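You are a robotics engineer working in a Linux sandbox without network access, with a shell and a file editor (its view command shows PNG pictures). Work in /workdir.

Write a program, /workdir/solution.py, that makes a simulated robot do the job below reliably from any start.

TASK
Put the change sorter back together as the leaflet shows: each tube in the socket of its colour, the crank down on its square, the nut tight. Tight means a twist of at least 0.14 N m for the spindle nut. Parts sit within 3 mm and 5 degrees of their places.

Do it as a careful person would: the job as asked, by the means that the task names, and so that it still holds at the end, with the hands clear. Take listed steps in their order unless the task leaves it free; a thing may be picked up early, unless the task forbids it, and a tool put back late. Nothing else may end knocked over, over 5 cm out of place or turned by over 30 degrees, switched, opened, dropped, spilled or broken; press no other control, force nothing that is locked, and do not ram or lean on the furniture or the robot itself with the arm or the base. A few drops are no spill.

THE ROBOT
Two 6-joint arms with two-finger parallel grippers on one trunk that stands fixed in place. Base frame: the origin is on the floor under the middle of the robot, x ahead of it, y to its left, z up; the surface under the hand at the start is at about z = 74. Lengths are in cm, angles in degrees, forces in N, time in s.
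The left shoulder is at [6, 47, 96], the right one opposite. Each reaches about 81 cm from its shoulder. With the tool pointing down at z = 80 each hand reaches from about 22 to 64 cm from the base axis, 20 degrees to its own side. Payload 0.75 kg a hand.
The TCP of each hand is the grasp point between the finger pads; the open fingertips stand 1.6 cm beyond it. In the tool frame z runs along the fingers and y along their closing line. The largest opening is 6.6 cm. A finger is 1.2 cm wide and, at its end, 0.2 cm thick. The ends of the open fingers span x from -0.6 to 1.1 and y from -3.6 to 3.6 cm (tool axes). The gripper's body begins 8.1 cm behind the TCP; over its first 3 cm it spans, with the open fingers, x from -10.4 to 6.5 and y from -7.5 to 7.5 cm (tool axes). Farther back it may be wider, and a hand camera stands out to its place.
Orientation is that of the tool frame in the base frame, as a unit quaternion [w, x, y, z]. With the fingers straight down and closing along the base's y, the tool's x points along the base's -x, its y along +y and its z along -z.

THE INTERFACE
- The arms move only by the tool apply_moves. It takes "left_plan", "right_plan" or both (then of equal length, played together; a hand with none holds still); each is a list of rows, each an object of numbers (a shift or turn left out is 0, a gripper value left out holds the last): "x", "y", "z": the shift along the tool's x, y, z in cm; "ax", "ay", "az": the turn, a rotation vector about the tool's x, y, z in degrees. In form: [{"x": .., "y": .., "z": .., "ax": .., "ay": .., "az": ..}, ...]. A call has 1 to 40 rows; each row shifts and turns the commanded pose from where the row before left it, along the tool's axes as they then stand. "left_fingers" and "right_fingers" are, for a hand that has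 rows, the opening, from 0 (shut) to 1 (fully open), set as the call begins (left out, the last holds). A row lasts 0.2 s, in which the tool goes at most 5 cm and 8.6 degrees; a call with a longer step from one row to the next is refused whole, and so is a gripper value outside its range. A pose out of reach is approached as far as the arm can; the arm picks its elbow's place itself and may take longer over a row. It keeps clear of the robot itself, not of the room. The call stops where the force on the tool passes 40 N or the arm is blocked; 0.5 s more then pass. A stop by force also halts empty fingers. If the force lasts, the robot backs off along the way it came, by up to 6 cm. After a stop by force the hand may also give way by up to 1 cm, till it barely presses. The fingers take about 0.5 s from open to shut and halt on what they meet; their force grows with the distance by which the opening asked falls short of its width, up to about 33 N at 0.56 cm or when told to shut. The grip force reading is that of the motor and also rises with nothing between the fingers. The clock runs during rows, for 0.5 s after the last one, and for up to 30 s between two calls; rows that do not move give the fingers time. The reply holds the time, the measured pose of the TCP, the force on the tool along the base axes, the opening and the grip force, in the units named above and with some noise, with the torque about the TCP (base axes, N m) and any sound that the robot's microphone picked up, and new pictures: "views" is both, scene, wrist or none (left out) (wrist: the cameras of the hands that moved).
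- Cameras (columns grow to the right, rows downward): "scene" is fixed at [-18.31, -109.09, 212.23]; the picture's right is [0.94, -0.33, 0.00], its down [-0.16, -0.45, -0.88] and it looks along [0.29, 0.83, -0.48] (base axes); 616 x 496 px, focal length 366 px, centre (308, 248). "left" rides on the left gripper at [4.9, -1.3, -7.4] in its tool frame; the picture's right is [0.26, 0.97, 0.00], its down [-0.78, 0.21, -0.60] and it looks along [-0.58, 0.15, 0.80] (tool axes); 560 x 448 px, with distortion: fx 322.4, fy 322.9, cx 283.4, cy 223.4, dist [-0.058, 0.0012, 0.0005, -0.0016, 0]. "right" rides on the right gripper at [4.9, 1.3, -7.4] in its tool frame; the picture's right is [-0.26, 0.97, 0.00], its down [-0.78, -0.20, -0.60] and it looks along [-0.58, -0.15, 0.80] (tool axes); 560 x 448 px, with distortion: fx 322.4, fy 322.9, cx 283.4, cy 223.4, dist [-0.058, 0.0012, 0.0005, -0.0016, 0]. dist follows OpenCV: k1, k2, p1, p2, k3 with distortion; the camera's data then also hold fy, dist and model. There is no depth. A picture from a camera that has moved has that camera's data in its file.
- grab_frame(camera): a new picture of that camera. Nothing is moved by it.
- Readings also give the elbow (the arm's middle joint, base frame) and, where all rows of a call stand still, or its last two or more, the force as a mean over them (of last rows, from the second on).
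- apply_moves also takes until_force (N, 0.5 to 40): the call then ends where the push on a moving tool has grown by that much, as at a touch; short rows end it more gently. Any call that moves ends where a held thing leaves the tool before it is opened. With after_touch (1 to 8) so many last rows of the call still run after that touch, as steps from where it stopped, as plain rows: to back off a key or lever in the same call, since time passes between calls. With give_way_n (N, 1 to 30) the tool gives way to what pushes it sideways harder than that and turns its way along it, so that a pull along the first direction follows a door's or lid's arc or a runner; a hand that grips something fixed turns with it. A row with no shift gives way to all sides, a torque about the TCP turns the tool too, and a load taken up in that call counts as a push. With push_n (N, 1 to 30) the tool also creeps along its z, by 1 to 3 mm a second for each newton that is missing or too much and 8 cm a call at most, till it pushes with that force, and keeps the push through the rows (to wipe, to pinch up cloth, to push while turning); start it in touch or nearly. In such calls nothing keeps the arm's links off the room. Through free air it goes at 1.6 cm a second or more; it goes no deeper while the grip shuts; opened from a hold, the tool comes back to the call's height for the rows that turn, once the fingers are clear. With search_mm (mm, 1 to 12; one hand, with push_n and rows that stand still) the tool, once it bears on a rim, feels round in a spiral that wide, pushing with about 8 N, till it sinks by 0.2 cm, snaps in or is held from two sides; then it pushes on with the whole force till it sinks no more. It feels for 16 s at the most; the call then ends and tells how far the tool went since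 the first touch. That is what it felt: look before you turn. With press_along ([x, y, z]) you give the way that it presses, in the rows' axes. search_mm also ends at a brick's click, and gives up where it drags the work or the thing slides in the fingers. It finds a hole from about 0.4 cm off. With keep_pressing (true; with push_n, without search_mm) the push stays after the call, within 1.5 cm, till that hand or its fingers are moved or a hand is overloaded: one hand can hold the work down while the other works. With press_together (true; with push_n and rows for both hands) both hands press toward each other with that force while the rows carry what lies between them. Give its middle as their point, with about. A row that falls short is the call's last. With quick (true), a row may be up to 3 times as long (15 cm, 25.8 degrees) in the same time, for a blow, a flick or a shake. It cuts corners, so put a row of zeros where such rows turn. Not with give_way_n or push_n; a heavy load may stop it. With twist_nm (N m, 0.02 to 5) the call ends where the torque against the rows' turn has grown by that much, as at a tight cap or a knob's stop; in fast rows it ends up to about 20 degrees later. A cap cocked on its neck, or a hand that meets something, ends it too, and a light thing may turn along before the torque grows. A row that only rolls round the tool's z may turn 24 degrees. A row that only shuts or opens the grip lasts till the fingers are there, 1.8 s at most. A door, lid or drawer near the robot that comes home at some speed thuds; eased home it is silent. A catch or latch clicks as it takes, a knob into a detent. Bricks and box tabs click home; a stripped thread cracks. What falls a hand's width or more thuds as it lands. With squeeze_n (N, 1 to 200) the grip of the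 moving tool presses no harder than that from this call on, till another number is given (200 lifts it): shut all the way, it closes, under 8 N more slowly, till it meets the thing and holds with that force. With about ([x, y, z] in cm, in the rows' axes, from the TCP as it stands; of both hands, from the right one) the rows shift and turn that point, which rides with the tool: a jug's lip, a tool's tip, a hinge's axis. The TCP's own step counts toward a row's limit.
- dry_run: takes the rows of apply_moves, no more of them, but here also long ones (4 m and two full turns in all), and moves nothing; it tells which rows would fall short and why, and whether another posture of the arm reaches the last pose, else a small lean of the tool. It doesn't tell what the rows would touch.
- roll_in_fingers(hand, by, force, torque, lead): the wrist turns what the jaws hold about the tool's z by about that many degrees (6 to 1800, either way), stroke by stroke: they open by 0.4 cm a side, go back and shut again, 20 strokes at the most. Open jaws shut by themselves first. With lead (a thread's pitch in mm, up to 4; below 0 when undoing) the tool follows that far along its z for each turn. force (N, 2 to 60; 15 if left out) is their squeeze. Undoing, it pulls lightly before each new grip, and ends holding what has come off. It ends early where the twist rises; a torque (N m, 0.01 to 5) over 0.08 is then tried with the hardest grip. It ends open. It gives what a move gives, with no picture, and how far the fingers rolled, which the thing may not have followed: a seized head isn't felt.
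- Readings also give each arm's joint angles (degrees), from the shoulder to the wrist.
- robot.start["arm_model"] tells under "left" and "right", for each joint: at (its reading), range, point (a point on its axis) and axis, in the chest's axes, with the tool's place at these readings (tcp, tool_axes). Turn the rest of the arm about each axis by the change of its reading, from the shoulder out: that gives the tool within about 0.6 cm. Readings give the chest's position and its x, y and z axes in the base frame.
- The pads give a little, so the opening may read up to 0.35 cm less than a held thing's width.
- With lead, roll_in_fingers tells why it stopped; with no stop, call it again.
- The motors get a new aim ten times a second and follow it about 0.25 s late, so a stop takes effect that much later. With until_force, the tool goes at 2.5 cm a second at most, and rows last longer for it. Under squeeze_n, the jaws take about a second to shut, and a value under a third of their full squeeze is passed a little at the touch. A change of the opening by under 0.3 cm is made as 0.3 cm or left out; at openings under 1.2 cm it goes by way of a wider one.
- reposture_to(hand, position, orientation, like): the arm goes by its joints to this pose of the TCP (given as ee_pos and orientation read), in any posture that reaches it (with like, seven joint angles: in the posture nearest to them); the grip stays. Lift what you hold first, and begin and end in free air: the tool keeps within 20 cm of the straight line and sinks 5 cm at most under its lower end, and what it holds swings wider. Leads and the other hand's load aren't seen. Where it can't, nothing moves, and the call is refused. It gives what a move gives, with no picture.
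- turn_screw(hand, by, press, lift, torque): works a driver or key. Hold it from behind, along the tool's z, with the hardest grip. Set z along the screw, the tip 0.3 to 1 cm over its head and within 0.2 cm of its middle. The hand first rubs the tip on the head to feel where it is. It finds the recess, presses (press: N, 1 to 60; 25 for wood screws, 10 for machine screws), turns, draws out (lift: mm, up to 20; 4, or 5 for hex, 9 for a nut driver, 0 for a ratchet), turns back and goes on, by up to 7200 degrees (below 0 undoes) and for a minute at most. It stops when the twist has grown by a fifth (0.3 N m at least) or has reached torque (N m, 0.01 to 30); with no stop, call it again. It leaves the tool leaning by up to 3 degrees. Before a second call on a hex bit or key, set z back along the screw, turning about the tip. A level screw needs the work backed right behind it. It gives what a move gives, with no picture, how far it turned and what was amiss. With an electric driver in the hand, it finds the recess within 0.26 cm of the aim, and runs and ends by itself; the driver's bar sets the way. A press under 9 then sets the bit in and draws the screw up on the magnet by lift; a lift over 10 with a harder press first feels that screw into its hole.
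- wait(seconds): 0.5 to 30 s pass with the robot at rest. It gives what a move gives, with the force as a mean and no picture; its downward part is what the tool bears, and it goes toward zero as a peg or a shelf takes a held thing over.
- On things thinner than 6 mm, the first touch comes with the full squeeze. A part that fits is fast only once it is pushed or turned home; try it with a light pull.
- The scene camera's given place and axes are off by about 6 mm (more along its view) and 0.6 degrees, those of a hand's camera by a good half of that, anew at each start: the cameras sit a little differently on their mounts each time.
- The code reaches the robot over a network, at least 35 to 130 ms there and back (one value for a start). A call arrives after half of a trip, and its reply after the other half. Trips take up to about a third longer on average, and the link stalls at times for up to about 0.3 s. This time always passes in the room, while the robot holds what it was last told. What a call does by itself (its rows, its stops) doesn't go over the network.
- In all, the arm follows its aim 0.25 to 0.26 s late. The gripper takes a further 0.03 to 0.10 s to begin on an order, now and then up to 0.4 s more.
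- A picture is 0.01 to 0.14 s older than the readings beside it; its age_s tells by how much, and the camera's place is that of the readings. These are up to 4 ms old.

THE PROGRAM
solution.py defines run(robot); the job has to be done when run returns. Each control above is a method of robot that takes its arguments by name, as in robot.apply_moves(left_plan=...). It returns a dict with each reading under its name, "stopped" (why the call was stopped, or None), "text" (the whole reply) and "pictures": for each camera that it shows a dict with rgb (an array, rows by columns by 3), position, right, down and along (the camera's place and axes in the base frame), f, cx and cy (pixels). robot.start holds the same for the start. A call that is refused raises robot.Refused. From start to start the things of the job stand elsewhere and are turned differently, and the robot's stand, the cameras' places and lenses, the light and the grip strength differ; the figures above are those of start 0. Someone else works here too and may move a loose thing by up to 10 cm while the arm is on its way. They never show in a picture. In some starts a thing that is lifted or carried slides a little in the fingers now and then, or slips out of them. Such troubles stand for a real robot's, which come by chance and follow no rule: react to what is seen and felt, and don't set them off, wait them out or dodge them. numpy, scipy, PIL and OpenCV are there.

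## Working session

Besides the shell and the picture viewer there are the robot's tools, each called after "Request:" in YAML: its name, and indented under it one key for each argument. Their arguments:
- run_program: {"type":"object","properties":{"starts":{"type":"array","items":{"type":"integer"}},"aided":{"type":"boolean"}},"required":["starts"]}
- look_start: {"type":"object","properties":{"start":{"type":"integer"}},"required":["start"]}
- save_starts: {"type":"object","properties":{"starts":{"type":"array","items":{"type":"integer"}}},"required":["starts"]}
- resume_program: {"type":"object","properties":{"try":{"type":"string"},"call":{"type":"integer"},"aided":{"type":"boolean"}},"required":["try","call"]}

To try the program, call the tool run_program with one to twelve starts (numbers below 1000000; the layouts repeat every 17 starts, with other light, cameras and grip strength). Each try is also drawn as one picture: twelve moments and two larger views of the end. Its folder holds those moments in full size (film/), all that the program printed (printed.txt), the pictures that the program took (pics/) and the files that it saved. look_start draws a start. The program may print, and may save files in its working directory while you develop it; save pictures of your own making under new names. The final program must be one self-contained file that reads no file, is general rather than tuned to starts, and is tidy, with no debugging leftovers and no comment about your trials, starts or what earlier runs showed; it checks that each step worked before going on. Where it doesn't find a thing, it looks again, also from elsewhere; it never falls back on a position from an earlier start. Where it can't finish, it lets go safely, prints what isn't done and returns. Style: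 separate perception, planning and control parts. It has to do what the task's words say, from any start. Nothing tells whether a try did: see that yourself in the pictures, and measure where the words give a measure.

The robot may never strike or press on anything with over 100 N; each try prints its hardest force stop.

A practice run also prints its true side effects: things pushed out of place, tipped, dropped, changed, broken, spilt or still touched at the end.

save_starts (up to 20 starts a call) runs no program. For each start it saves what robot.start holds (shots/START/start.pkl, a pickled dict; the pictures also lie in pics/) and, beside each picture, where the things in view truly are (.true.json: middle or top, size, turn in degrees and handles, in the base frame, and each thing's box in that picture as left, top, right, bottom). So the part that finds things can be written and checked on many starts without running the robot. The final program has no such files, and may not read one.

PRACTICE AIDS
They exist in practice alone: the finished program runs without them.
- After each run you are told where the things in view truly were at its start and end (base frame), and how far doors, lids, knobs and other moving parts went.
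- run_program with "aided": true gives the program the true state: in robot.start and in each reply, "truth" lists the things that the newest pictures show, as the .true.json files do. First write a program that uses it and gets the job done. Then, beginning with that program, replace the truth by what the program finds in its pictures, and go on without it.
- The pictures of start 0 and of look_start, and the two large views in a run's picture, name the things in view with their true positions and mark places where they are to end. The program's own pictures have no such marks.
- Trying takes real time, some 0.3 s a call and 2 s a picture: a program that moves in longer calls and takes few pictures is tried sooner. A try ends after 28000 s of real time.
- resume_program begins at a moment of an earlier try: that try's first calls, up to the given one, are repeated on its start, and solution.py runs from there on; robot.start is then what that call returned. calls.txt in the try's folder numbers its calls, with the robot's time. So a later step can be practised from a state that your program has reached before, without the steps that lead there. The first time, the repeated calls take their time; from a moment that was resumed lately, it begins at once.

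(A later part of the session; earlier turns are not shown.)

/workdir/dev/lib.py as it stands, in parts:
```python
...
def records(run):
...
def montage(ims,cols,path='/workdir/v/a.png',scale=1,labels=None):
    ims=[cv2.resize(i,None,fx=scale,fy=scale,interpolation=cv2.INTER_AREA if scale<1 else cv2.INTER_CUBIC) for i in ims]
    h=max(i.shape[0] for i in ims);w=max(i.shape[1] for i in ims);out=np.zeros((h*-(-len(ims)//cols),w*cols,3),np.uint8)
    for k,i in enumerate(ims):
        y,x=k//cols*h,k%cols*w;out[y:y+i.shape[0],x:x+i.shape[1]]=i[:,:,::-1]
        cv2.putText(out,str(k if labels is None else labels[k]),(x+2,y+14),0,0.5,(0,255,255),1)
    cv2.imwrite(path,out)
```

Request:
run_program:
  starts: [19,20,21,22,23,24,25,26]

```text
start 19: the program ran to its end; ended at 38 s after 14 calls; force stops 0; side effects: none; picture: runs/013_start19/film.png
truly, at the start (base frame, cm): change sorter base middle [40.4, -5.1, 83.5], turned -173.0 degrees; dime tube middle [30.9, 28.4, 77.7], turned -133.0 degrees; penny tube middle [48.9, 8.5, 77.7], turned 119.0 degrees; nickel tube middle [21.4, 16.9, 77.7], turned -89.0 degrees; quarter tube middle [37.5, 10.4, 77.7], turned -168.0 degrees; front shield middle [53.0, 22.7, 78.2], turned -108.0 degrees; coin rail middle [40.3, 32.5, 74.8], turned 92.0 degrees; hopper bowl middle [49.4, -24.8, 75.9], turned -86.0 degrees; pocket disc middle [33.8, -40.5, 76.7], turned -114.0 degrees; hand crank middle [26.9, -22.4, 75.6], turned -13.0 degrees; spindle nut middle [58.4, -40.4, 74.7], turned -163.0 degrees; shield stand middle [53.1, 22.7, 75.1], turned -108.0 degrees; leaflet middle [74.5, -20.9, 87.3], turned -90.0 degrees
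truly, at the end (base frame, cm): change sorter base middle [40.4, -5.1, 83.5], turned -173.0 degrees; dime tube middle [30.9, 28.4, 77.7], turned -133.0 degrees; penny tube middle [48.9, 8.5, 77.7], turned 119.0 degrees; nickel tube middle [21.4, 16.9, 77.7], turned -89.0 degrees; quarter tube middle [37.5, 10.4, 77.7], turned -168.0 degrees; front shield middle [53.0, 22.7, 78.2], turned -108.0 degrees; coin rail middle [40.3, 32.5, 74.8], turned 92.0 degrees; hopper bowl middle [49.4, -24.8, 75.9], turned -86.0 degrees; pocket disc middle [33.8, -40.5, 76.7], turned -114.0 degrees; hand crank middle [26.9, -22.4, 75.6], turned -13.0 degrees; spindle nut middle [58.4, -40.4, 74.7], turned -163.0 degrees
unseen 0.0 real s 40 cpu 4.7 t0 2752

start 20: the program ran to its end; ended at 35 s after 14 calls; force stops 0; side effects: none; picture: runs/013_start20/film.png
truly, at the start (base frame, cm): change sorter base middle [52.5, 6.2, 83.5], turned -96.0 degrees; dime tube middle [39.3, 18.9, 77.7], turned 33.0 degrees; penny tube middle [34.3, 28.5, 77.7], turned 148.0 degrees; nickel tube middle [29.4, 38.4, 77.7], turned -18.0 degrees; quarter tube middle [32.7, 4.0, 77.7], turned -27.0 degrees; front shield middle [58.9, 29.8, 78.2], turned -99.0 degrees; coin rail middle [47.0, 34.2, 74.8], turned 89.0 degrees; hopper bowl middle [49.1, -18.2, 75.9], turned -143.0 degrees; pocket disc middle [55.4, -35.3, 76.7], turned 17.0 degrees; hand crank middle [30.8, 16.1, 75.6], turned 111.0 degrees; spindle nut middle [35.9, -22.6, 74.7], turned -17.0 degrees; shield stand middle [59.0, 29.7, 75.1], turned -99.0 degrees
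truly, at the end (base frame, cm): change sorter base middle [52.5, 6.2, 83.5], turned -96.0 degrees; dime tube middle [39.3, 18.9, 77.7], turned 33.0 degrees; penny tube middle [34.3, 28.5, 77.7], turned 148.0 degrees; nickel tube middle [29.4, 38.4, 77.7], turned -18.0 degrees; quarter tube middle [32.7, 4.0, 77.7], turned -27.0 degrees; front shield middle [58.9, 29.8, 78.2], turned -99.0 degrees; coin rail middle [47.0, 34.2, 74.8], turned 89.0 degrees; hopper bowl middle [49.1, -18.2, 75.9], turned -143.0 degrees; pocket disc middle [55.4, -35.3, 76.7], turned 17.0 degrees; hand crank middle [30.8, 16.1, 75.6], turned 111.0 degrees; spindle nut middle [35.9, -22.6, 74.7], turned -17.0 degrees; leaflet middle [76.1, -11.4, 87.3], turned -94.0 degrees
unseen 0.0 real s 41 cpu 4.5 t0 2722

start 21: the program ran to its end; ended at 39 s after 14 calls; force stops 0; side effects: none; picture: runs/013_start21/film.png
truly, at the start (base frame, cm): change sorter base middle [46.5, 0.8, 83.5], turned -173.0 degrees; dime tube middle [36.4, 36.2, 77.7], turned -144.0 degrees; penny tube middle [30.2, -2.9, 77.7], turned -97.0 degrees; nickel tube middle [36.2, 30.6, 77.7], turned 151.0 degrees; quarter tube middle [34.2, 15.2, 77.7], turned 10.0 degrees; front shield middle [58.6, 29.2, 78.2], turned -61.0 degrees; coin rail middle [43.7, 26.0, 74.8], turned 80.0 degrees; hopper bowl middle [51.8, -23.5, 75.9], turned -51.0 degrees; pocket disc middle [46.2, -43.9, 76.7], turned 15.0 degrees; hand crank middle [31.9, -25.3, 75.6], turned -116.0 degrees; spindle nut middle [57.2, -40.7, 74.7], turned -107.0 degrees; shield stand middle [58.7, 29.3, 75.1], turned -61.0 degrees
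truly, at the end (base frame, cm): change sorter base middle [46.5, 0.8, 83.5], turned -173.0 degrees; dime tube middle [36.4, 36.2, 77.7], turned -144.0 degrees; penny tube middle [30.2, -2.9, 77.7], turned -97.0 degrees; nickel tube middle [36.2, 30.6, 77.7], turned 151.0 degrees; quarter tube middle [34.2, 15.2, 77.7], turned 10.0 degrees; front shield middle [58.6, 29.2, 78.2], turned -61.0 degrees; coin rail middle [43.7, 26.0, 74.8], turned 80.0 degrees; hopper bowl middle [51.8, -23.5, 75.9], turned -51.0 degrees; pocket disc middle [46.2, -43.9, 76.7], turned 15.0 degrees; hand crank middle [31.9, -25.3, 75.6], turned -116.0 degrees; spindle nut middle [57.2, -40.7, 74.7], turned -107.0 degrees; leaflet middle [81.2, -25.0, 87.3], turned -103.0 degrees
unseen 0.0 real s 43 cpu 4.7 t0 2722

start 22: the program ran to its end; ended at 37 s after 14 calls; force stops 0; side effects: none; picture: runs/013_start22/film.png
truly, at the start (base frame, cm): change sorter base middle [46.8, -5.0, 83.5], turned -90.0 degrees; dime tube middle [42.0, 7.7, 77.7], turned -76.0 degrees; penny tube middle [33.1, -6.9, 77.7], turned 59.0 degrees; nickel tube middle [29.7, 0.4, 77.7], turned 13.0 degrees; quarter tube middle [44.9, 42.2, 77.7], turned -72.0 degrees; front shield middle [46.3, 19.0, 78.2], turned -110.0 degrees; coin rail middle [35.5, 16.7, 74.8], turned -83.0 degrees; hopper bowl middle [56.9, -27.2, 75.9], turned 56.0 degrees; pocket disc middle [59.3, -46.1, 76.7], turned 177.0 degrees; hand crank middle [31.3, -21.5, 75.6], turned 55.0 degrees; spindle nut middle [42.0, -31.4, 74.7], turned -11.0 degrees; shield stand middle [46.4, 19.0, 75.1], turned -110.0 degrees
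truly, at the end (base frame, cm): change sorter base middle [46.8, -5.0, 83.5], turned -90.0 degrees; dime tube middle [42.0, 7.7, 77.7], turned -76.0 degrees; penny tube middle [33.1, -6.9, 77.7], turned 59.0 degrees; nickel tube middle [29.7, 0.4, 77.7], turned 13.0 degrees; quarter tube middle [44.9, 42.2, 77.7], turned -72.0 degrees; front shield middle [46.3, 19.0, 78.2], turned -110.0 degrees; coin rail middle [35.5, 16.7, 74.8], turned -83.0 degrees; hopper bowl middle [56.9, -27.2, 75.9], turned 56.0 degrees; pocket disc middle [59.3, -46.1, 76.7], turned 177.0 degrees; hand crank middle [31.3, -21.5, 75.6], turned 55.0 degrees; spindle nut middle [42.0, -31.4, 74.7], turned -11.0 degrees
unseen 0.0 real s 38 cpu 4.7 t0 2754

start 23: the program ran to its end; ended at 36 s after 14 calls; force stops 0; side effects: none; picture: runs/013_start23/film.png
truly, at the start (base frame, cm): change sorter base middle [56.8, 0.0, 83.5], turned -90.0 degrees; dime tube middle [43.4, -10.4, 77.7], turned -178.0 degrees; penny tube middle [49.9, 38.5, 77.7], turned 105.0 degrees; nickel tube middle [79.7, 30.6, 77.7], turned 90.0 degrees; quarter tube middle [44.3, 8.5, 77.7], turned 69.0 degrees; front shield middle [62.0, 24.8, 78.2], turned -102.0 degrees; coin rail middle [46.1, 24.2, 74.8], turned -47.0 degrees; hopper bowl middle [56.9, -21.1, 75.9], turned -86.0 degrees; pocket disc middle [48.0, -39.8, 76.7], turned -18.0 degrees; hand crank middle [42.3, -29.5, 75.6], turned 169.0 degrees; spindle nut middle [39.1, -5.3, 74.7], turned 161.0 degrees
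truly, at the end (base frame, cm): change sorter base middle [56.8, 0.0, 83.5], turned -90.0 degrees; dime tube middle [43.4, -10.4, 77.7], turned -178.0 degrees; penny tube middle [49.9, 38.5, 77.7], turned 105.0 degrees; nickel tube middle [79.7, 30.6, 77.7], turned 90.0 degrees; quarter tube middle [44.3, 8.5, 77.7], turned 69.0 degrees; front shield middle [62.0, 24.8, 78.2], turned -102.0 degrees; coin rail middle [46.1, 24.2, 74.8], turned -47.0 degrees; hopper bowl middle [56.9, -21.1, 75.9], turned -86.0 degrees; pocket disc middle [48.0, -39.8, 76.7], turned -18.0 degrees; hand crank middle [42.3, -29.5, 75.6], turned 169.0 degrees; spindle nut middle [39.1, -5.3, 74.7], turned 161.0 degrees
unseen 0.0 real s 39 cpu 4.7 t0 2750

start 24: the program ran to its end; ended at 37 s after 14 calls; force stops 0; side effects: none; picture: runs/013_start24/film.png
truly, at the start (base frame, cm): change sorter base middle [46.0, 2.3, 83.5], turned -86.0 degrees; dime tube middle [29.9, 31.3, 77.7], turned 167.0 degrees; penny tube middle [51.0, 29.9, 77.7], turned -18.0 degrees; nickel tube middle [32.1, 21.6, 77.7], turned -146.0 degrees; quarter tube middle [50.6, 43.5, 77.7], turned -39.0 degrees; front shield middle [62.1, 26.9, 78.2], turned -64.0 degrees; coin rail middle [42.3, 25.4, 74.8], turned -94.0 degrees; hopper bowl middle [41.8, -20.8, 75.9], turned 121.0 degrees; pocket disc middle [59.7, -34.0, 76.7], turned 85.0 degrees; hand crank middle [36.6, -37.0, 75.6], turned -76.0 degrees; spindle nut middle [28.9, -6.1, 74.7], turned 80.0 degrees
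truly, at the end (base frame, cm): change sorter base middle [46.0, 2.3, 83.5], turned -86.0 degrees; penny tube middle [51.0, 29.9, 77.7], turned -18.0 degrees; quarter tube middle [50.6, 43.5, 77.7], turned -39.0 degrees; front shield middle [62.1, 26.9, 78.2], turned -64.0 degrees; coin rail middle [42.3, 25.4, 74.8], turned -94.0 degrees; hopper bowl middle [41.8, -20.8, 75.9], turned 121.0 degrees; pocket disc middle [59.7, -34.0, 76.7], turned 85.0 degrees; hand crank middle [36.6, -37.0, 75.6], turned -76.0 degrees; spindle nut middle [28.9, -6.1, 74.7], turned 80.0 degrees
unseen 0.0 real s 42 cpu 4.8 t0 2723

start 25: the program ran to its end; ended at 40 s after 14 calls; force stops 0; side effects: none; picture: runs/013_start25/film.png
truly, at the start (base frame, cm): change sorter base middle [56.6, -4.2, 83.5], turned -112.0 degrees; dime tube middle [42.5, 19.1, 77.7], turned -168.0 degrees; penny tube middle [50.3, 36.9, 77.7], turned 16.0 degrees; nickel tube middle [33.2, 23.4, 77.7], turned 123.0 degrees; quarter tube middle [61.1, 25.5, 77.7], turned -97.0 degrees; front shield middle [68.1, 18.1, 78.2], turned -95.0 degrees; coin rail middle [36.6, 1.6, 74.8], turned -72.0 degrees; hopper bowl middle [58.9, -37.9, 75.9], turned 150.0 degrees; pocket disc middle [37.9, -35.8, 76.7], turned -169.0 degrees; hand crank middle [34.7, -17.3, 75.6], turned 97.0 degrees; spindle nut middle [40.3, -25.9, 74.7], turned -167.0 degrees; shield stand middle [68.3, 18.1, 75.1], turned -95.0 degrees
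truly, at the end (base frame, cm): change sorter base middle [56.6, -4.2, 83.5], turned -112.0 degrees; dime tube middle [42.5, 19.1, 77.7], turned -168.0 degrees; penny tube middle [50.3, 36.9, 77.7], turned 16.0 degrees; nickel tube middle [33.2, 23.4, 77.7], turned 123.0 degrees; quarter tube middle [61.1, 25.5, 77.7], turned -97.0 degrees; front shield middle [68.1, 18.1, 78.2], turned -95.0 degrees; coin rail middle [36.6, 1.6, 74.8], turned -72.0 degrees; hopper bowl middle [58.9, -37.9, 75.9], turned 150.0 degrees; pocket disc middle [37.9, -35.8, 76.7], turned -169.0 degrees; hand crank middle [34.7, -17.3, 75.6], turned 97.0 degrees; spindle nut middle [40.3, -25.9, 74.7], turned -167.0 degrees
unseen 0.0 real s 44 cpu 4.9 t0 2718

start 26: the program ran to its end; ended at 35 s after 14 calls; force stops 0; side effects: none; picture: runs/013_start26/film.png
truly, at the start (base frame, cm): change sorter base middle [49.1, 1.9, 83.5], turned -45.0 degrees; dime tube middle [61.8, 18.6, 77.7], turned -48.0 degrees; penny tube middle [30.7, 13.4, 77.7], turned -175.0 degrees; nickel tube middle [28.1, 18.5, 77.7], turned -120.0 degrees; quarter tube middle [28.8, 5.7, 77.7], turned -121.0 degrees; front shield middle [55.1, 28.2, 78.2], turned -90.0 degrees; coin rail middle [42.9, 25.3, 74.8], turned 126.0 degrees; hopper bowl middle [52.7, -21.0, 75.9], turned -103.0 degrees; pocket disc middle [51.5, -46.1, 76.7], turned 33.0 degrees; hand crank middle [39.6, -24.7, 75.6], turned -86.0 degrees; spindle nut middle [50.3, -32.4, 74.7], turned -156.0 degrees; shield stand middle [55.2, 28.2, 75.1], turned -90.0 degrees
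truly, at the end (base frame, cm): change sorter base middle [49.1, 1.9, 83.5], turned -45.0 degrees; dime tube middle [61.8, 18.6, 77.7], turned -48.0 degrees; penny tube middle [30.7, 13.4, 77.7], turned -175.0 degrees; nickel tube middle [28.1, 18.5, 77.7], turned -120.0 degrees; quarter tube middle [28.8, 5.7, 77.7], turned -121.0 degrees; front shield middle [55.1, 28.2, 78.2], turned -90.0 degrees; coin rail middle [42.9, 25.3, 74.8], turned 126.0 degrees; hopper bowl middle [52.7, -21.0, 75.9], turned -103.0 degrees; pocket disc middle [51.5, -46.1, 76.7], turned 33.0 degrees; hand crank middle [39.6, -24.7, 75.6], turned -86.0 degrees; spindle nut middle [50.3, -32.4, 74.7], turned -156.0 degrees
unseen 0.0 real s 38 cpu 4.6 t0 2754
```

Request:
run_program:
  starts: [27,28,29,30,31,32,33,34]

```text
start 27: the program ran to its end; ended at 39 s after 14 calls; force stops 0; side effects: none; picture: runs/014_start27/film.png
truly, at the start (base frame, cm): change sorter base middle [50.5, -0.3, 83.5], turned -86.0 degrees; dime tube middle [35.7, 6.1, 77.7], turned 157.0 degrees; penny tube middle [40.9, -16.4, 77.7], turned 82.0 degrees; nickel tube middle [37.0, 10.9, 77.7], turned 72.0 degrees; quarter tube middle [35.5, 22.6, 77.7], turned 106.0 degrees; front shield middle [54.2, 21.3, 78.2], turned -84.0 degrees; coin rail middle [44.7, 22.3, 74.8], turned 84.0 degrees; hopper bowl middle [53.0, -21.0, 75.9], turned -76.0 degrees; pocket disc middle [56.4, -36.2, 76.7], turned -63.0 degrees; hand crank middle [39.8, -37.4, 75.6], turned 79.0 degrees; spindle nut middle [33.4, -12.3, 74.7], turned -180.0 degrees; shield stand middle [54.4, 21.3, 75.1], turned -84.0 degrees; leaflet middle [76.1, -20.3, 87.3], turned -85.0 degrees
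truly, at the end (base frame, cm): change sorter base middle [50.5, -0.3, 83.5], turned -86.0 degrees; dime tube middle [35.7, 6.1, 77.7], turned 157.0 degrees; penny tube middle [40.9, -16.4, 77.7], turned 82.0 degrees; nickel tube middle [37.0, 10.9, 77.7], turned 72.0 degrees; quarter tube middle [35.5, 22.6, 77.7], turned 106.0 degrees; front shield middle [54.2, 21.3, 78.2], turned -84.0 degrees; coin rail middle [44.7, 22.3, 74.8], turned 84.0 degrees; hopper bowl middle [53.0, -21.0, 75.9], turned -76.0 degrees; pocket disc middle [56.4, -36.2, 76.7], turned -63.0 degrees; hand crank middle [39.8, -37.4, 75.6], turned 79.0 degrees; spindle nut middle [33.4, -12.3, 74.7], turned -180.0 degrees; leaflet middle [76.1, -20.3, 87.3], turned -85.0 degrees
unseen 0.0 real s 43 cpu 4.8 t0 2869

start 28: the program ran to its end; ended at 36 s after 14 calls; force stops 0; side effects: none; picture: runs/014_start28/film.png
truly, at the start (base frame, cm): change sorter base middle [53.7, 2.8, 83.5], turned -105.0 degrees; dime tube middle [38.2, 28.2, 77.7], turned 53.0 degrees; penny tube middle [36.2, 3.9, 77.7], turned -118.0 degrees; nickel tube middle [40.2, 20.7, 77.7], turned 72.0 degrees; quarter tube middle [43.3, 32.7, 77.7], turned -23.0 degrees; front shield middle [72.1, 24.3, 78.2], turned -110.0 degrees; coin rail middle [50.3, 25.4, 74.8], turned -93.0 degrees; hopper bowl middle [52.0, -24.5, 75.9], turned -8.0 degrees; pocket disc middle [58.2, -42.8, 76.7], turned 4.0 degrees; hand crank middle [36.4, -14.0, 75.6], turned 17.0 degrees; spindle nut middle [48.0, -35.7, 74.7], turned 126.0 degrees
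truly, at the end (base frame, cm): change sorter base middle [53.7, 2.8, 83.5], turned -105.0 degrees; dime tube middle [38.2, 28.2, 77.7], turned 53.0 degrees; penny tube middle [36.2, 3.9, 77.7], turned -118.0 degrees; nickel tube middle [40.2, 20.7, 77.7], turned 72.0 degrees; quarter tube middle [43.3, 32.7, 77.7], turned -23.0 degrees; front shield middle [72.1, 24.3, 78.2], turned -110.0 degrees; coin rail middle [50.3, 25.4, 74.8], turned -93.0 degrees; hopper bowl middle [52.0, -24.5, 75.9], turned -8.0 degrees; pocket disc middle [58.2, -42.8, 76.7], turned 4.0 degrees; hand crank middle [36.4, -14.0, 75.6], turned 17.0 degrees; spindle nut middle [48.0, -35.7, 74.7], turned 126.0 degrees
unseen 0.0 real s 43 cpu 4.9 t0 2834

start 29: the program ran to its end; ended at 37 s after 14 calls; force stops 0; side effects: none; picture: runs/014_start29/film.png
truly, at the start (base frame, cm): change sorter base middle [54.9, 11.9, 83.5], turned -112.0 degrees; dime tube middle [33.5, 39.8, 77.7], turned 34.0 degrees; penny tube middle [35.8, 25.6, 77.7], turned -10.0 degrees; nickel tube middle [35.4, 30.7, 77.7], turned -52.0 degrees; quarter tube middle [37.8, 15.4, 77.7], turned -177.0 degrees; front shield middle [66.5, 37.0, 78.2], turned -115.0 degrees; coin rail middle [45.9, 40.0, 74.8], turned -115.0 degrees; hopper bowl middle [51.0, -14.8, 75.9], turned -81.0 degrees; pocket disc middle [50.3, -30.0, 76.7], turned -46.0 degrees; hand crank middle [38.7, -12.4, 75.6], turned 101.0 degrees; spindle nut middle [45.4, -4.4, 74.7], turned -94.0 degrees
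truly, at the end (base frame, cm): change sorter base middle [54.9, 11.9, 83.5], turned -112.0 degrees; dime tube middle [33.5, 39.8, 77.7], turned 34.0 degrees; penny tube middle [35.8, 25.6, 77.7], turned -10.0 degrees; nickel tube middle [35.4, 30.7, 77.7], turned -52.0 degrees; quarter tube middle [37.8, 15.4, 77.7], turned -177.0 degrees; front shield middle [66.5, 37.0, 78.2], turned -115.0 degrees; coin rail middle [45.9, 40.0, 74.8], turned -115.0 degrees; hopper bowl middle [51.0, -14.8, 75.9], turned -81.0 degrees; pocket disc middle [50.3, -30.0, 76.7], turned -46.0 degrees; hand crank middle [38.7, -12.4, 75.6], turned 101.0 degrees; spindle nut middle [45.4, -4.4, 74.7], turned -94.0 degrees
unseen 0.0 real s 40 cpu 4.5 t0 2868

start 30: the program ran to its end; ended at 38 s after 14 calls; force stops 0; side effects: none; picture: runs/014_start30/film.png
truly, at the start (base frame, cm): change sorter base middle [45.2, 4.8, 83.5], turned -84.0 degrees; dime tube middle [48.9, 19.3, 77.7], turned 114.0 degrees; penny tube middle [37.9, 32.2, 77.7], turned -122.0 degrees; nickel tube middle [33.1, 33.1, 77.7], turned 17.0 degrees; quarter tube middle [59.1, 5.8, 77.7], turned -90.0 degrees; front shield middle [56.9, 30.0, 78.2], turned -103.0 degrees; coin rail middle [46.7, 31.9, 74.8], turned -98.0 degrees; hopper bowl middle [52.4, -20.2, 75.9], turned 89.0 degrees; pocket disc middle [37.2, -36.8, 76.7], turned 68.0 degrees; hand crank middle [30.5, 17.4, 75.6], turned 102.0 degrees; spindle nut middle [40.6, -15.2, 74.7], turned 87.0 degrees
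truly, at the end (base frame, cm): change sorter base middle [45.2, 4.8, 83.5], turned -84.0 degrees; dime tube middle [48.9, 19.3, 77.7], turned 114.0 degrees; penny tube middle [37.9, 32.2, 77.7], turned -122.0 degrees; nickel tube middle [33.1, 33.1, 77.7], turned 17.0 degrees; quarter tube middle [59.1, 5.8, 77.7], turned -90.0 degrees; front shield middle [56.9, 30.0, 78.2], turned -103.0 degrees; coin rail middle [46.7, 31.9, 74.8], turned -98.0 degrees; hopper bowl middle [52.4, -20.2, 75.9], turned 89.0 degrees; pocket disc middle [37.2, -36.8, 76.7], turned 68.0 degrees; hand crank middle [30.5, 17.4, 75.6], turned 102.0 degrees; spindle nut middle [40.6, -15.2, 74.7], turned 87.0 degrees
unseen 0.0 real s 40 cpu 4.9 t0 2867

start 31: the program ran to its end; ended at 38 s after 14 calls; force stops 0; side effects: none; picture: runs/014_start31/film.png
truly, at the start (base frame, cm): change sorter base middle [54.9, -3.0, 83.5], turned -95.0 degrees; dime tube middle [53.3, 44.3, 77.7], turned -83.0 degrees; penny tube middle [35.7, 40.5, 77.7], turned 107.0 degrees; nickel tube middle [39.1, 9.3, 77.7], turned -42.0 degrees; quarter tube middle [32.2, 13.0, 77.7], turned -52.0 degrees; front shield middle [63.4, 17.5, 78.2], turned -97.0 degrees; coin rail middle [46.2, 24.9, 74.8], turned -69.0 degrees; hopper bowl middle [47.2, -24.5, 75.9], turned -38.0 degrees; pocket disc middle [59.6, -40.9, 76.7], turned -95.0 degrees; hand crank middle [43.3, -43.1, 75.6], turned -43.0 degrees; spindle nut middle [38.5, -6.6, 74.7], turned -63.0 degrees
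truly, at the end (base frame, cm): change sorter base middle [54.9, -3.0, 83.5], turned -95.0 degrees; dime tube middle [53.3, 44.3, 77.7], turned -83.0 degrees; penny tube middle [35.7, 40.5, 77.7], turned 107.0 degrees; nickel tube middle [39.1, 9.3, 77.7], turned -42.0 degrees; quarter tube middle [32.2, 13.0, 77.7], turned -52.0 degrees; front shield middle [63.4, 17.5, 78.2], turned -97.0 degrees; coin rail middle [46.2, 24.9, 74.8], turned -69.0 degrees; hopper bowl middle [47.2, -24.5, 75.9], turned -38.0 degrees; pocket disc middle [59.6, -40.9, 76.7], turned -95.0 degrees; hand crank middle [43.3, -43.1, 75.6], turned -43.0 degrees; spindle nut middle [38.5, -6.6, 74.7], turned -63.0 degrees
unseen 0.0 real s 43 cpu 4.8 t0 2832

start 32: the program ran to its end; ended at 36 s after 14 calls; force stops 0; side effects: none; picture: runs/014_start32/film.png
truly, at the start (base frame, cm): change sorter base middle [50.8, 4.2, 83.5], turned -86.0 degrees; dime tube middle [28.9, 33.2, 77.7], turned 101.0 degrees; penny tube middle [30.3, 27.6, 77.7], turned -73.0 degrees; nickel tube middle [34.2, 43.1, 77.7], turned 43.0 degrees; quarter tube middle [52.4, 32.5, 77.7], turned 154.0 degrees; front shield middle [60.7, 32.6, 78.2], turned -80.0 degrees; coin rail middle [44.2, 30.2, 74.8], turned -87.0 degrees; hopper bowl middle [60.8, -14.8, 75.9], turned 75.0 degrees; pocket disc middle [40.0, -14.5, 76.7], turned -26.0 degrees; hand crank middle [30.5, 3.3, 75.6], turned -89.0 degrees; spindle nut middle [38.3, -36.1, 74.7], turned -60.0 degrees
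truly, at the end (base frame, cm): change sorter base middle [50.8, 4.2, 83.5], turned -86.0 degrees; dime tube middle [28.9, 33.2, 77.7], turned 101.0 degrees; penny tube middle [30.3, 27.6, 77.7], turned -73.0 degrees; nickel tube middle [34.2, 43.1, 77.7], turned 43.0 degrees; quarter tube middle [52.4, 32.5, 77.7], turned 154.0 degrees; front shield middle [60.7, 32.6, 78.2], turned -80.0 degrees; coin rail middle [44.2, 30.2, 74.8], turned -87.0 degrees; hopper bowl middle [60.8, -14.8, 75.9], turned 75.0 degrees; pocket disc middle [40.0, -14.5, 76.7], turned -26.0 degrees; hand crank middle [30.5, 3.3, 75.6], turned -89.0 degrees; spindle nut middle [38.3, -36.1, 74.7], turned -60.0 degrees
unseen 0.01 real s 43 cpu 4.6 t0 2833

start 33: the program ran to its end; ended at 34 s after 14 calls; force stops 0; side effects: none; picture: runs/014_start33/film.png
truly, at the start (base frame, cm): change sorter base middle [52.0, 4.5, 83.5], turned 173.0 degrees; dime tube middle [60.0, 20.9, 77.7], turned 7.0 degrees; penny tube middle [53.0, 22.3, 77.7], turned -159.0 degrees; nickel tube middle [35.2, 17.8, 77.7], turned -147.0 degrees; quarter tube middle [31.1, 11.4, 77.7], turned 56.0 degrees; front shield middle [50.7, 35.1, 78.2], turned -108.0 degrees; coin rail middle [39.7, 37.8, 74.8], turned -83.0 degrees; hopper bowl middle [54.7, -14.1, 75.9], turned -102.0 degrees; pocket disc middle [60.9, -35.8, 76.7], turned 93.0 degrees; hand crank middle [36.3, -21.0, 75.6], turned -51.0 degrees; spindle nut middle [48.2, -29.5, 74.7], turned 129.0 degrees; shield stand middle [50.8, 35.1, 75.1], turned -108.0 degrees
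truly, at the end (base frame, cm): change sorter base middle [52.0, 4.5, 83.5], turned 173.0 degrees; dime tube middle [60.0, 20.9, 77.7], turned 7.0 degrees; penny tube middle [53.0, 22.3, 77.7], turned -159.0 degrees; nickel tube middle [35.2, 17.8, 77.7], turned -147.0 degrees; quarter tube middle [31.1, 11.4, 77.7], turned 56.0 degrees; front shield middle [50.7, 35.1, 78.2], turned -108.0 degrees; coin rail middle [39.7, 37.8, 74.8], turned -83.0 degrees; hopper bowl middle [54.7, -14.1, 75.9], turned -102.0 degrees; pocket disc middle [60.9, -35.8, 76.7], turned 93.0 degrees; hand crank middle [36.3, -21.0, 75.6], turned -51.0 degrees; spindle nut middle [48.2, -29.5, 74.7], turned 129.0 degrees; shield stand middle [50.8, 35.1, 75.1], turned -108.0 degrees
unseen 0.0 real s 38 cpu 4.8 t0 2868

start 34: the program ran to its end; ended at 37 s after 14 calls; force stops 0; side effects: none; picture: runs/014_start34/film.png
truly, at the start (base frame, cm): change sorter base middle [36.8, 13.2, 83.5], turned 97.0 degrees; dime tube middle [38.3, 54.4, 77.7], turned -87.0 degrees; penny tube middle [38.5, 27.2, 77.7], turned -52.0 degrees; nickel tube middle [29.9, 28.6, 77.7], turned 161.0 degrees; quarter tube middle [66.2, 26.7, 77.7], turned 159.0 degrees; front shield middle [56.8, 43.4, 78.2], turned -85.0 degrees; coin rail middle [39.1, 41.3, 74.8], turned -86.0 degrees; hopper bowl middle [56.4, -3.9, 75.9], turned -29.0 degrees; pocket disc middle [46.9, -20.5, 76.7], turned 18.0 degrees; hand crank middle [32.8, -28.8, 75.6], turned 143.0 degrees; spindle nut middle [37.6, -9.6, 74.7], turned -20.0 degrees; shield stand middle [56.9, 43.4, 75.1], turned -85.0 degrees
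truly, at the end (base frame, cm): change sorter base middle [36.8, 13.2, 83.5], turned 97.0 degrees; dime tube middle [38.3, 54.4, 77.7], turned -87.0 degrees; penny tube middle [38.5, 27.2, 77.7], turned -52.0 degrees; nickel tube middle [29.9, 28.6, 77.7], turned 161.0 degrees; quarter tube middle [66.2, 26.7, 77.7], turned 159.0 degrees; front shield middle [56.8, 43.4, 78.2], turned -85.0 degrees; coin rail middle [39.1, 41.3, 74.8], turned -86.0 degrees; hopper bowl middle [56.4, -3.9, 75.9], turned -29.0 degrees; pocket disc middle [46.9, -20.5, 76.7], turned 18.0 degrees; hand crank middle [32.8, -28.8, 75.6], turned 143.0 degrees; spindle nut middle [37.6, -9.6, 74.7], turned -20.0 degrees
unseen 0.0 real s 43 cpu 4.6 t0 2832
```

```bash
cd /workdir/dev
python3 - <<'E'
from lib import *
ims=[];lab=[]
for s in range(19,35):
    R=records('01[34]_start%d'%s);P=[p['rgb'] for n,kw,r,tm in R if n not in('note','start') for p in r.get('pictures',{}).values()]
    ims+=[P[0 if s%2 else 6]];lab+=[s]
montage(ims,4,scale=0.7,labels=lab)
E
```

```text
(no output)
```

View /workdir/v/a.png

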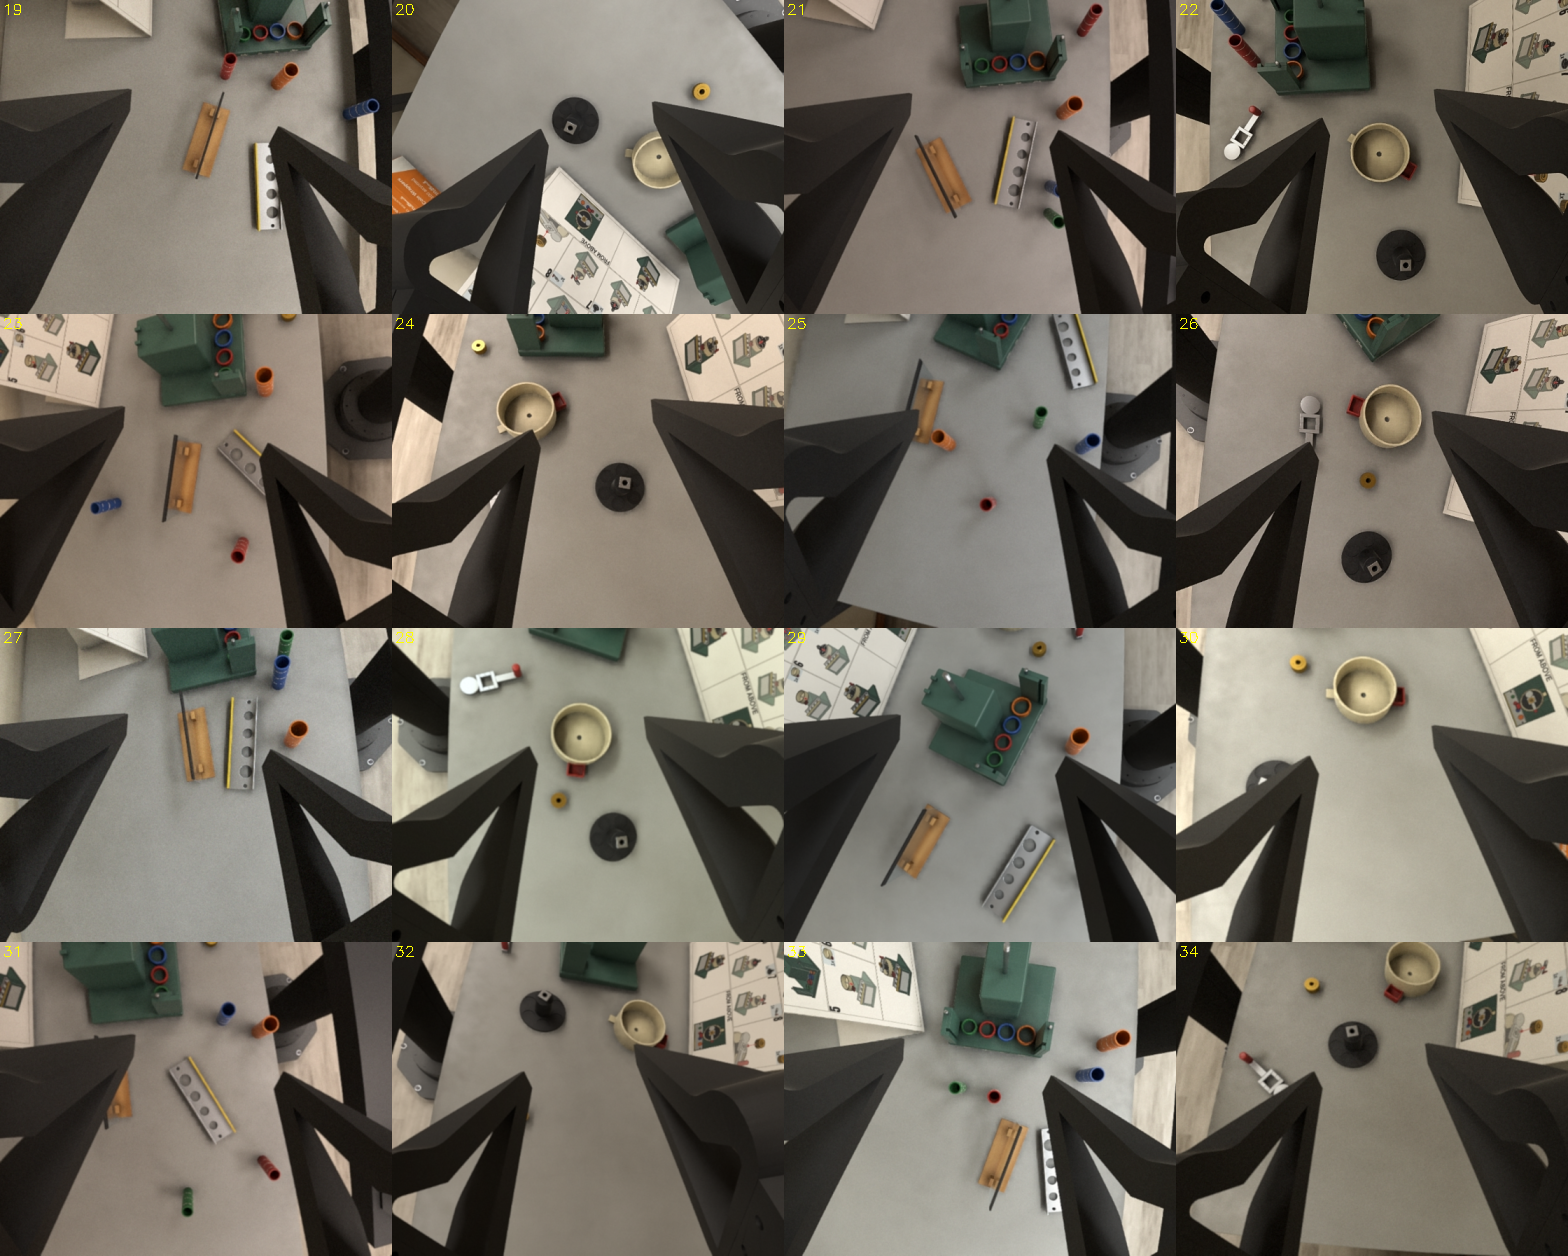

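```bash
cd /workdir && ls -la . src dev && wc -l src/*.py
```

```text
.:
total 80
drwxr-xr-x  9 agent agent  4096 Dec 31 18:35 .
drwxr-xr-x 22 root  root   4096 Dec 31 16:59 ..
drwxr-xr-x  2 agent agent  4096 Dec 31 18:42 dev
drwxr-xr-x  2 agent agent  4096 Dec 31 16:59 pics
drwxr-xr-x 31 agent agent  4096 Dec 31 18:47 runs
drwxr-xr-x 25 agent agent  4096 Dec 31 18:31 shots
-rw-r--r--  1 agent agent 40834 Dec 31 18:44 solution.py
drwxr-xr-x  2 agent agent  4096 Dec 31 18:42 src
drwxr-xr-x  3 agent agent  4096 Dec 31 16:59 start0
drwxr-xr-x  2 agent agent  4096 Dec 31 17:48 v

dev:
total 684
drwxr-xr-x 2 agent agent   4096 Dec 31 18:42 .
drwxr-xr-x 9 agent agent   4096 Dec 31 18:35 ..
-rw-r--r-- 1 agent agent    977 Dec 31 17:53 b1.py
-rw-r--r-- 1 agent agent   1137 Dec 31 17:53 b2.py
-rw-r--r-- 1 agent agent    582 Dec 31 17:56 b3.py
-rw-r--r-- 1 agent agent   1152 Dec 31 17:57 b4.py
-rw-r--r-- 1 agent agent   2385 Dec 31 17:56 ba.py
-rw-r--r-- 1 agent agent 509364 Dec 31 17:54 base_fit.pkl
-rw-r--r-- 1 agent agent   7325 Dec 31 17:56 base_fit2.pkl
-rw-r--r-- 1 agent agent   1058 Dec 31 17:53 bmodel.py
-rw-r--r-- 1 agent agent    751 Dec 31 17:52 camu.py
-rw-r--r-- 1 agent agent    459 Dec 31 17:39 e1.py
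-rw-r--r-- 1 agent agent   1328 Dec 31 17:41 e2.py
-rw-r--r-- 1 agent agent   2198 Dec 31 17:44 e3.py
-rw-r--r-- 1 agent agent    870 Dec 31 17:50 e4.py
-rw-r--r-- 1 agent agent    701 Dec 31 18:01 e5.py
-rw-r--r-- 1 agent agent    575 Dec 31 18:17 e6.py
-rw-r--r-- 1 agent agent   1211 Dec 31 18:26 e7.py
-rw-r--r-- 1 agent agent   1634 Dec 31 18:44 e8.py
-rw-r--r-- 1 agent agent   5534 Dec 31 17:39 exlib.py
-rw-r--r-- 1 agent agent   2916 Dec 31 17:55 f1.py
-rw-r--r-- 1 agent agent   2914 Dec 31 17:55 f2.py
-rw-r--r-- 1 agent agent   1993 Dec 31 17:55 fing.pkl
-rw-r--r-- 1 agent agent   1728 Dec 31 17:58 fit_bowl.pkl
-rw-r--r-- 1 agent agent   1720 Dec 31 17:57 fit_crank.pkl
-rw-r--r-- 1 agent agent   1597 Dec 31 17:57 fit_disc.pkl
-rw-r--r-- 1 agent agent    862 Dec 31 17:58 fit_nut.pkl
-rw-r--r-- 1 agent agent   1532 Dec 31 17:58 fit_rail.pkl
-rw-r--r-- 1 agent agent   1219 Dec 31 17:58 fit_shield.pkl
-rw-r--r-- 1 agent agent   1281 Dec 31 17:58 fit_stand.pkl
-rw-r--r-- 1 agent agent    702 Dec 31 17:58 fit_tube.pkl
-rw-r--r-- 1 agent agent   2272 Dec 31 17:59 k1.py
-rw-r--r-- 1 agent agent    431 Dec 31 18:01 k2.py
-rw-r--r-- 1 agent agent    297 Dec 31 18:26 k3.py
-rw-r--r-- 1 agent agent    891 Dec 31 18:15 lay.py
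-rw-r--r-- 1 agent agent   2028 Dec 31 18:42 lib.py
-rw-r--r-- 1 agent agent    444 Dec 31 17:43 ml.py
-rw-r--r-- 1 agent agent    802 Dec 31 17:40 mont.py
-rw-r--r-- 1 agent agent   1718 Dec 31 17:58 p1.py
-rw-r--r-- 1 agent agent   2556 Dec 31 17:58 pmodel.py
-rw-r--r-- 1 agent agent    731 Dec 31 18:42 rec.py
-rw-r--r-- 1 agent agent    734 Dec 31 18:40 t2.py
-rw-r--r-- 1 agent agent    694 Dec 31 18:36 t_plan.py
-rw-r--r-- 1 agent agent   8085 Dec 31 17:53 trk.py

src:
total 56
drwxr-xr-x 2 agent agent 4096 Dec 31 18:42 .
drwxr-xr-x 9 agent agent 4096 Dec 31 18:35 ..
-rw-r--r-- 1 agent agent 9557 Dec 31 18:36 a_geometry.py
-rw-r--r-- 1 agent agent 7472 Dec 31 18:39 b_parts.py
-rw-r--r-- 1 agent agent 6337 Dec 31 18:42 c_robot.py
-rw-r--r-- 1 agent agent 2276 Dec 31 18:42 d_perception.py
-rw-r--r-- 1 agent agent 8911 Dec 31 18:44 e_planning.py
-rw-r--r-- 1 agent agent 3916 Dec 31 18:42 f_control.py
  219 src/a_geometry.py
  143 src/b_parts.py
  125 src/c_robot.py
   45 src/d_perception.py
  174 src/e_planning.py
   89 src/f_control.py
  795 total
```

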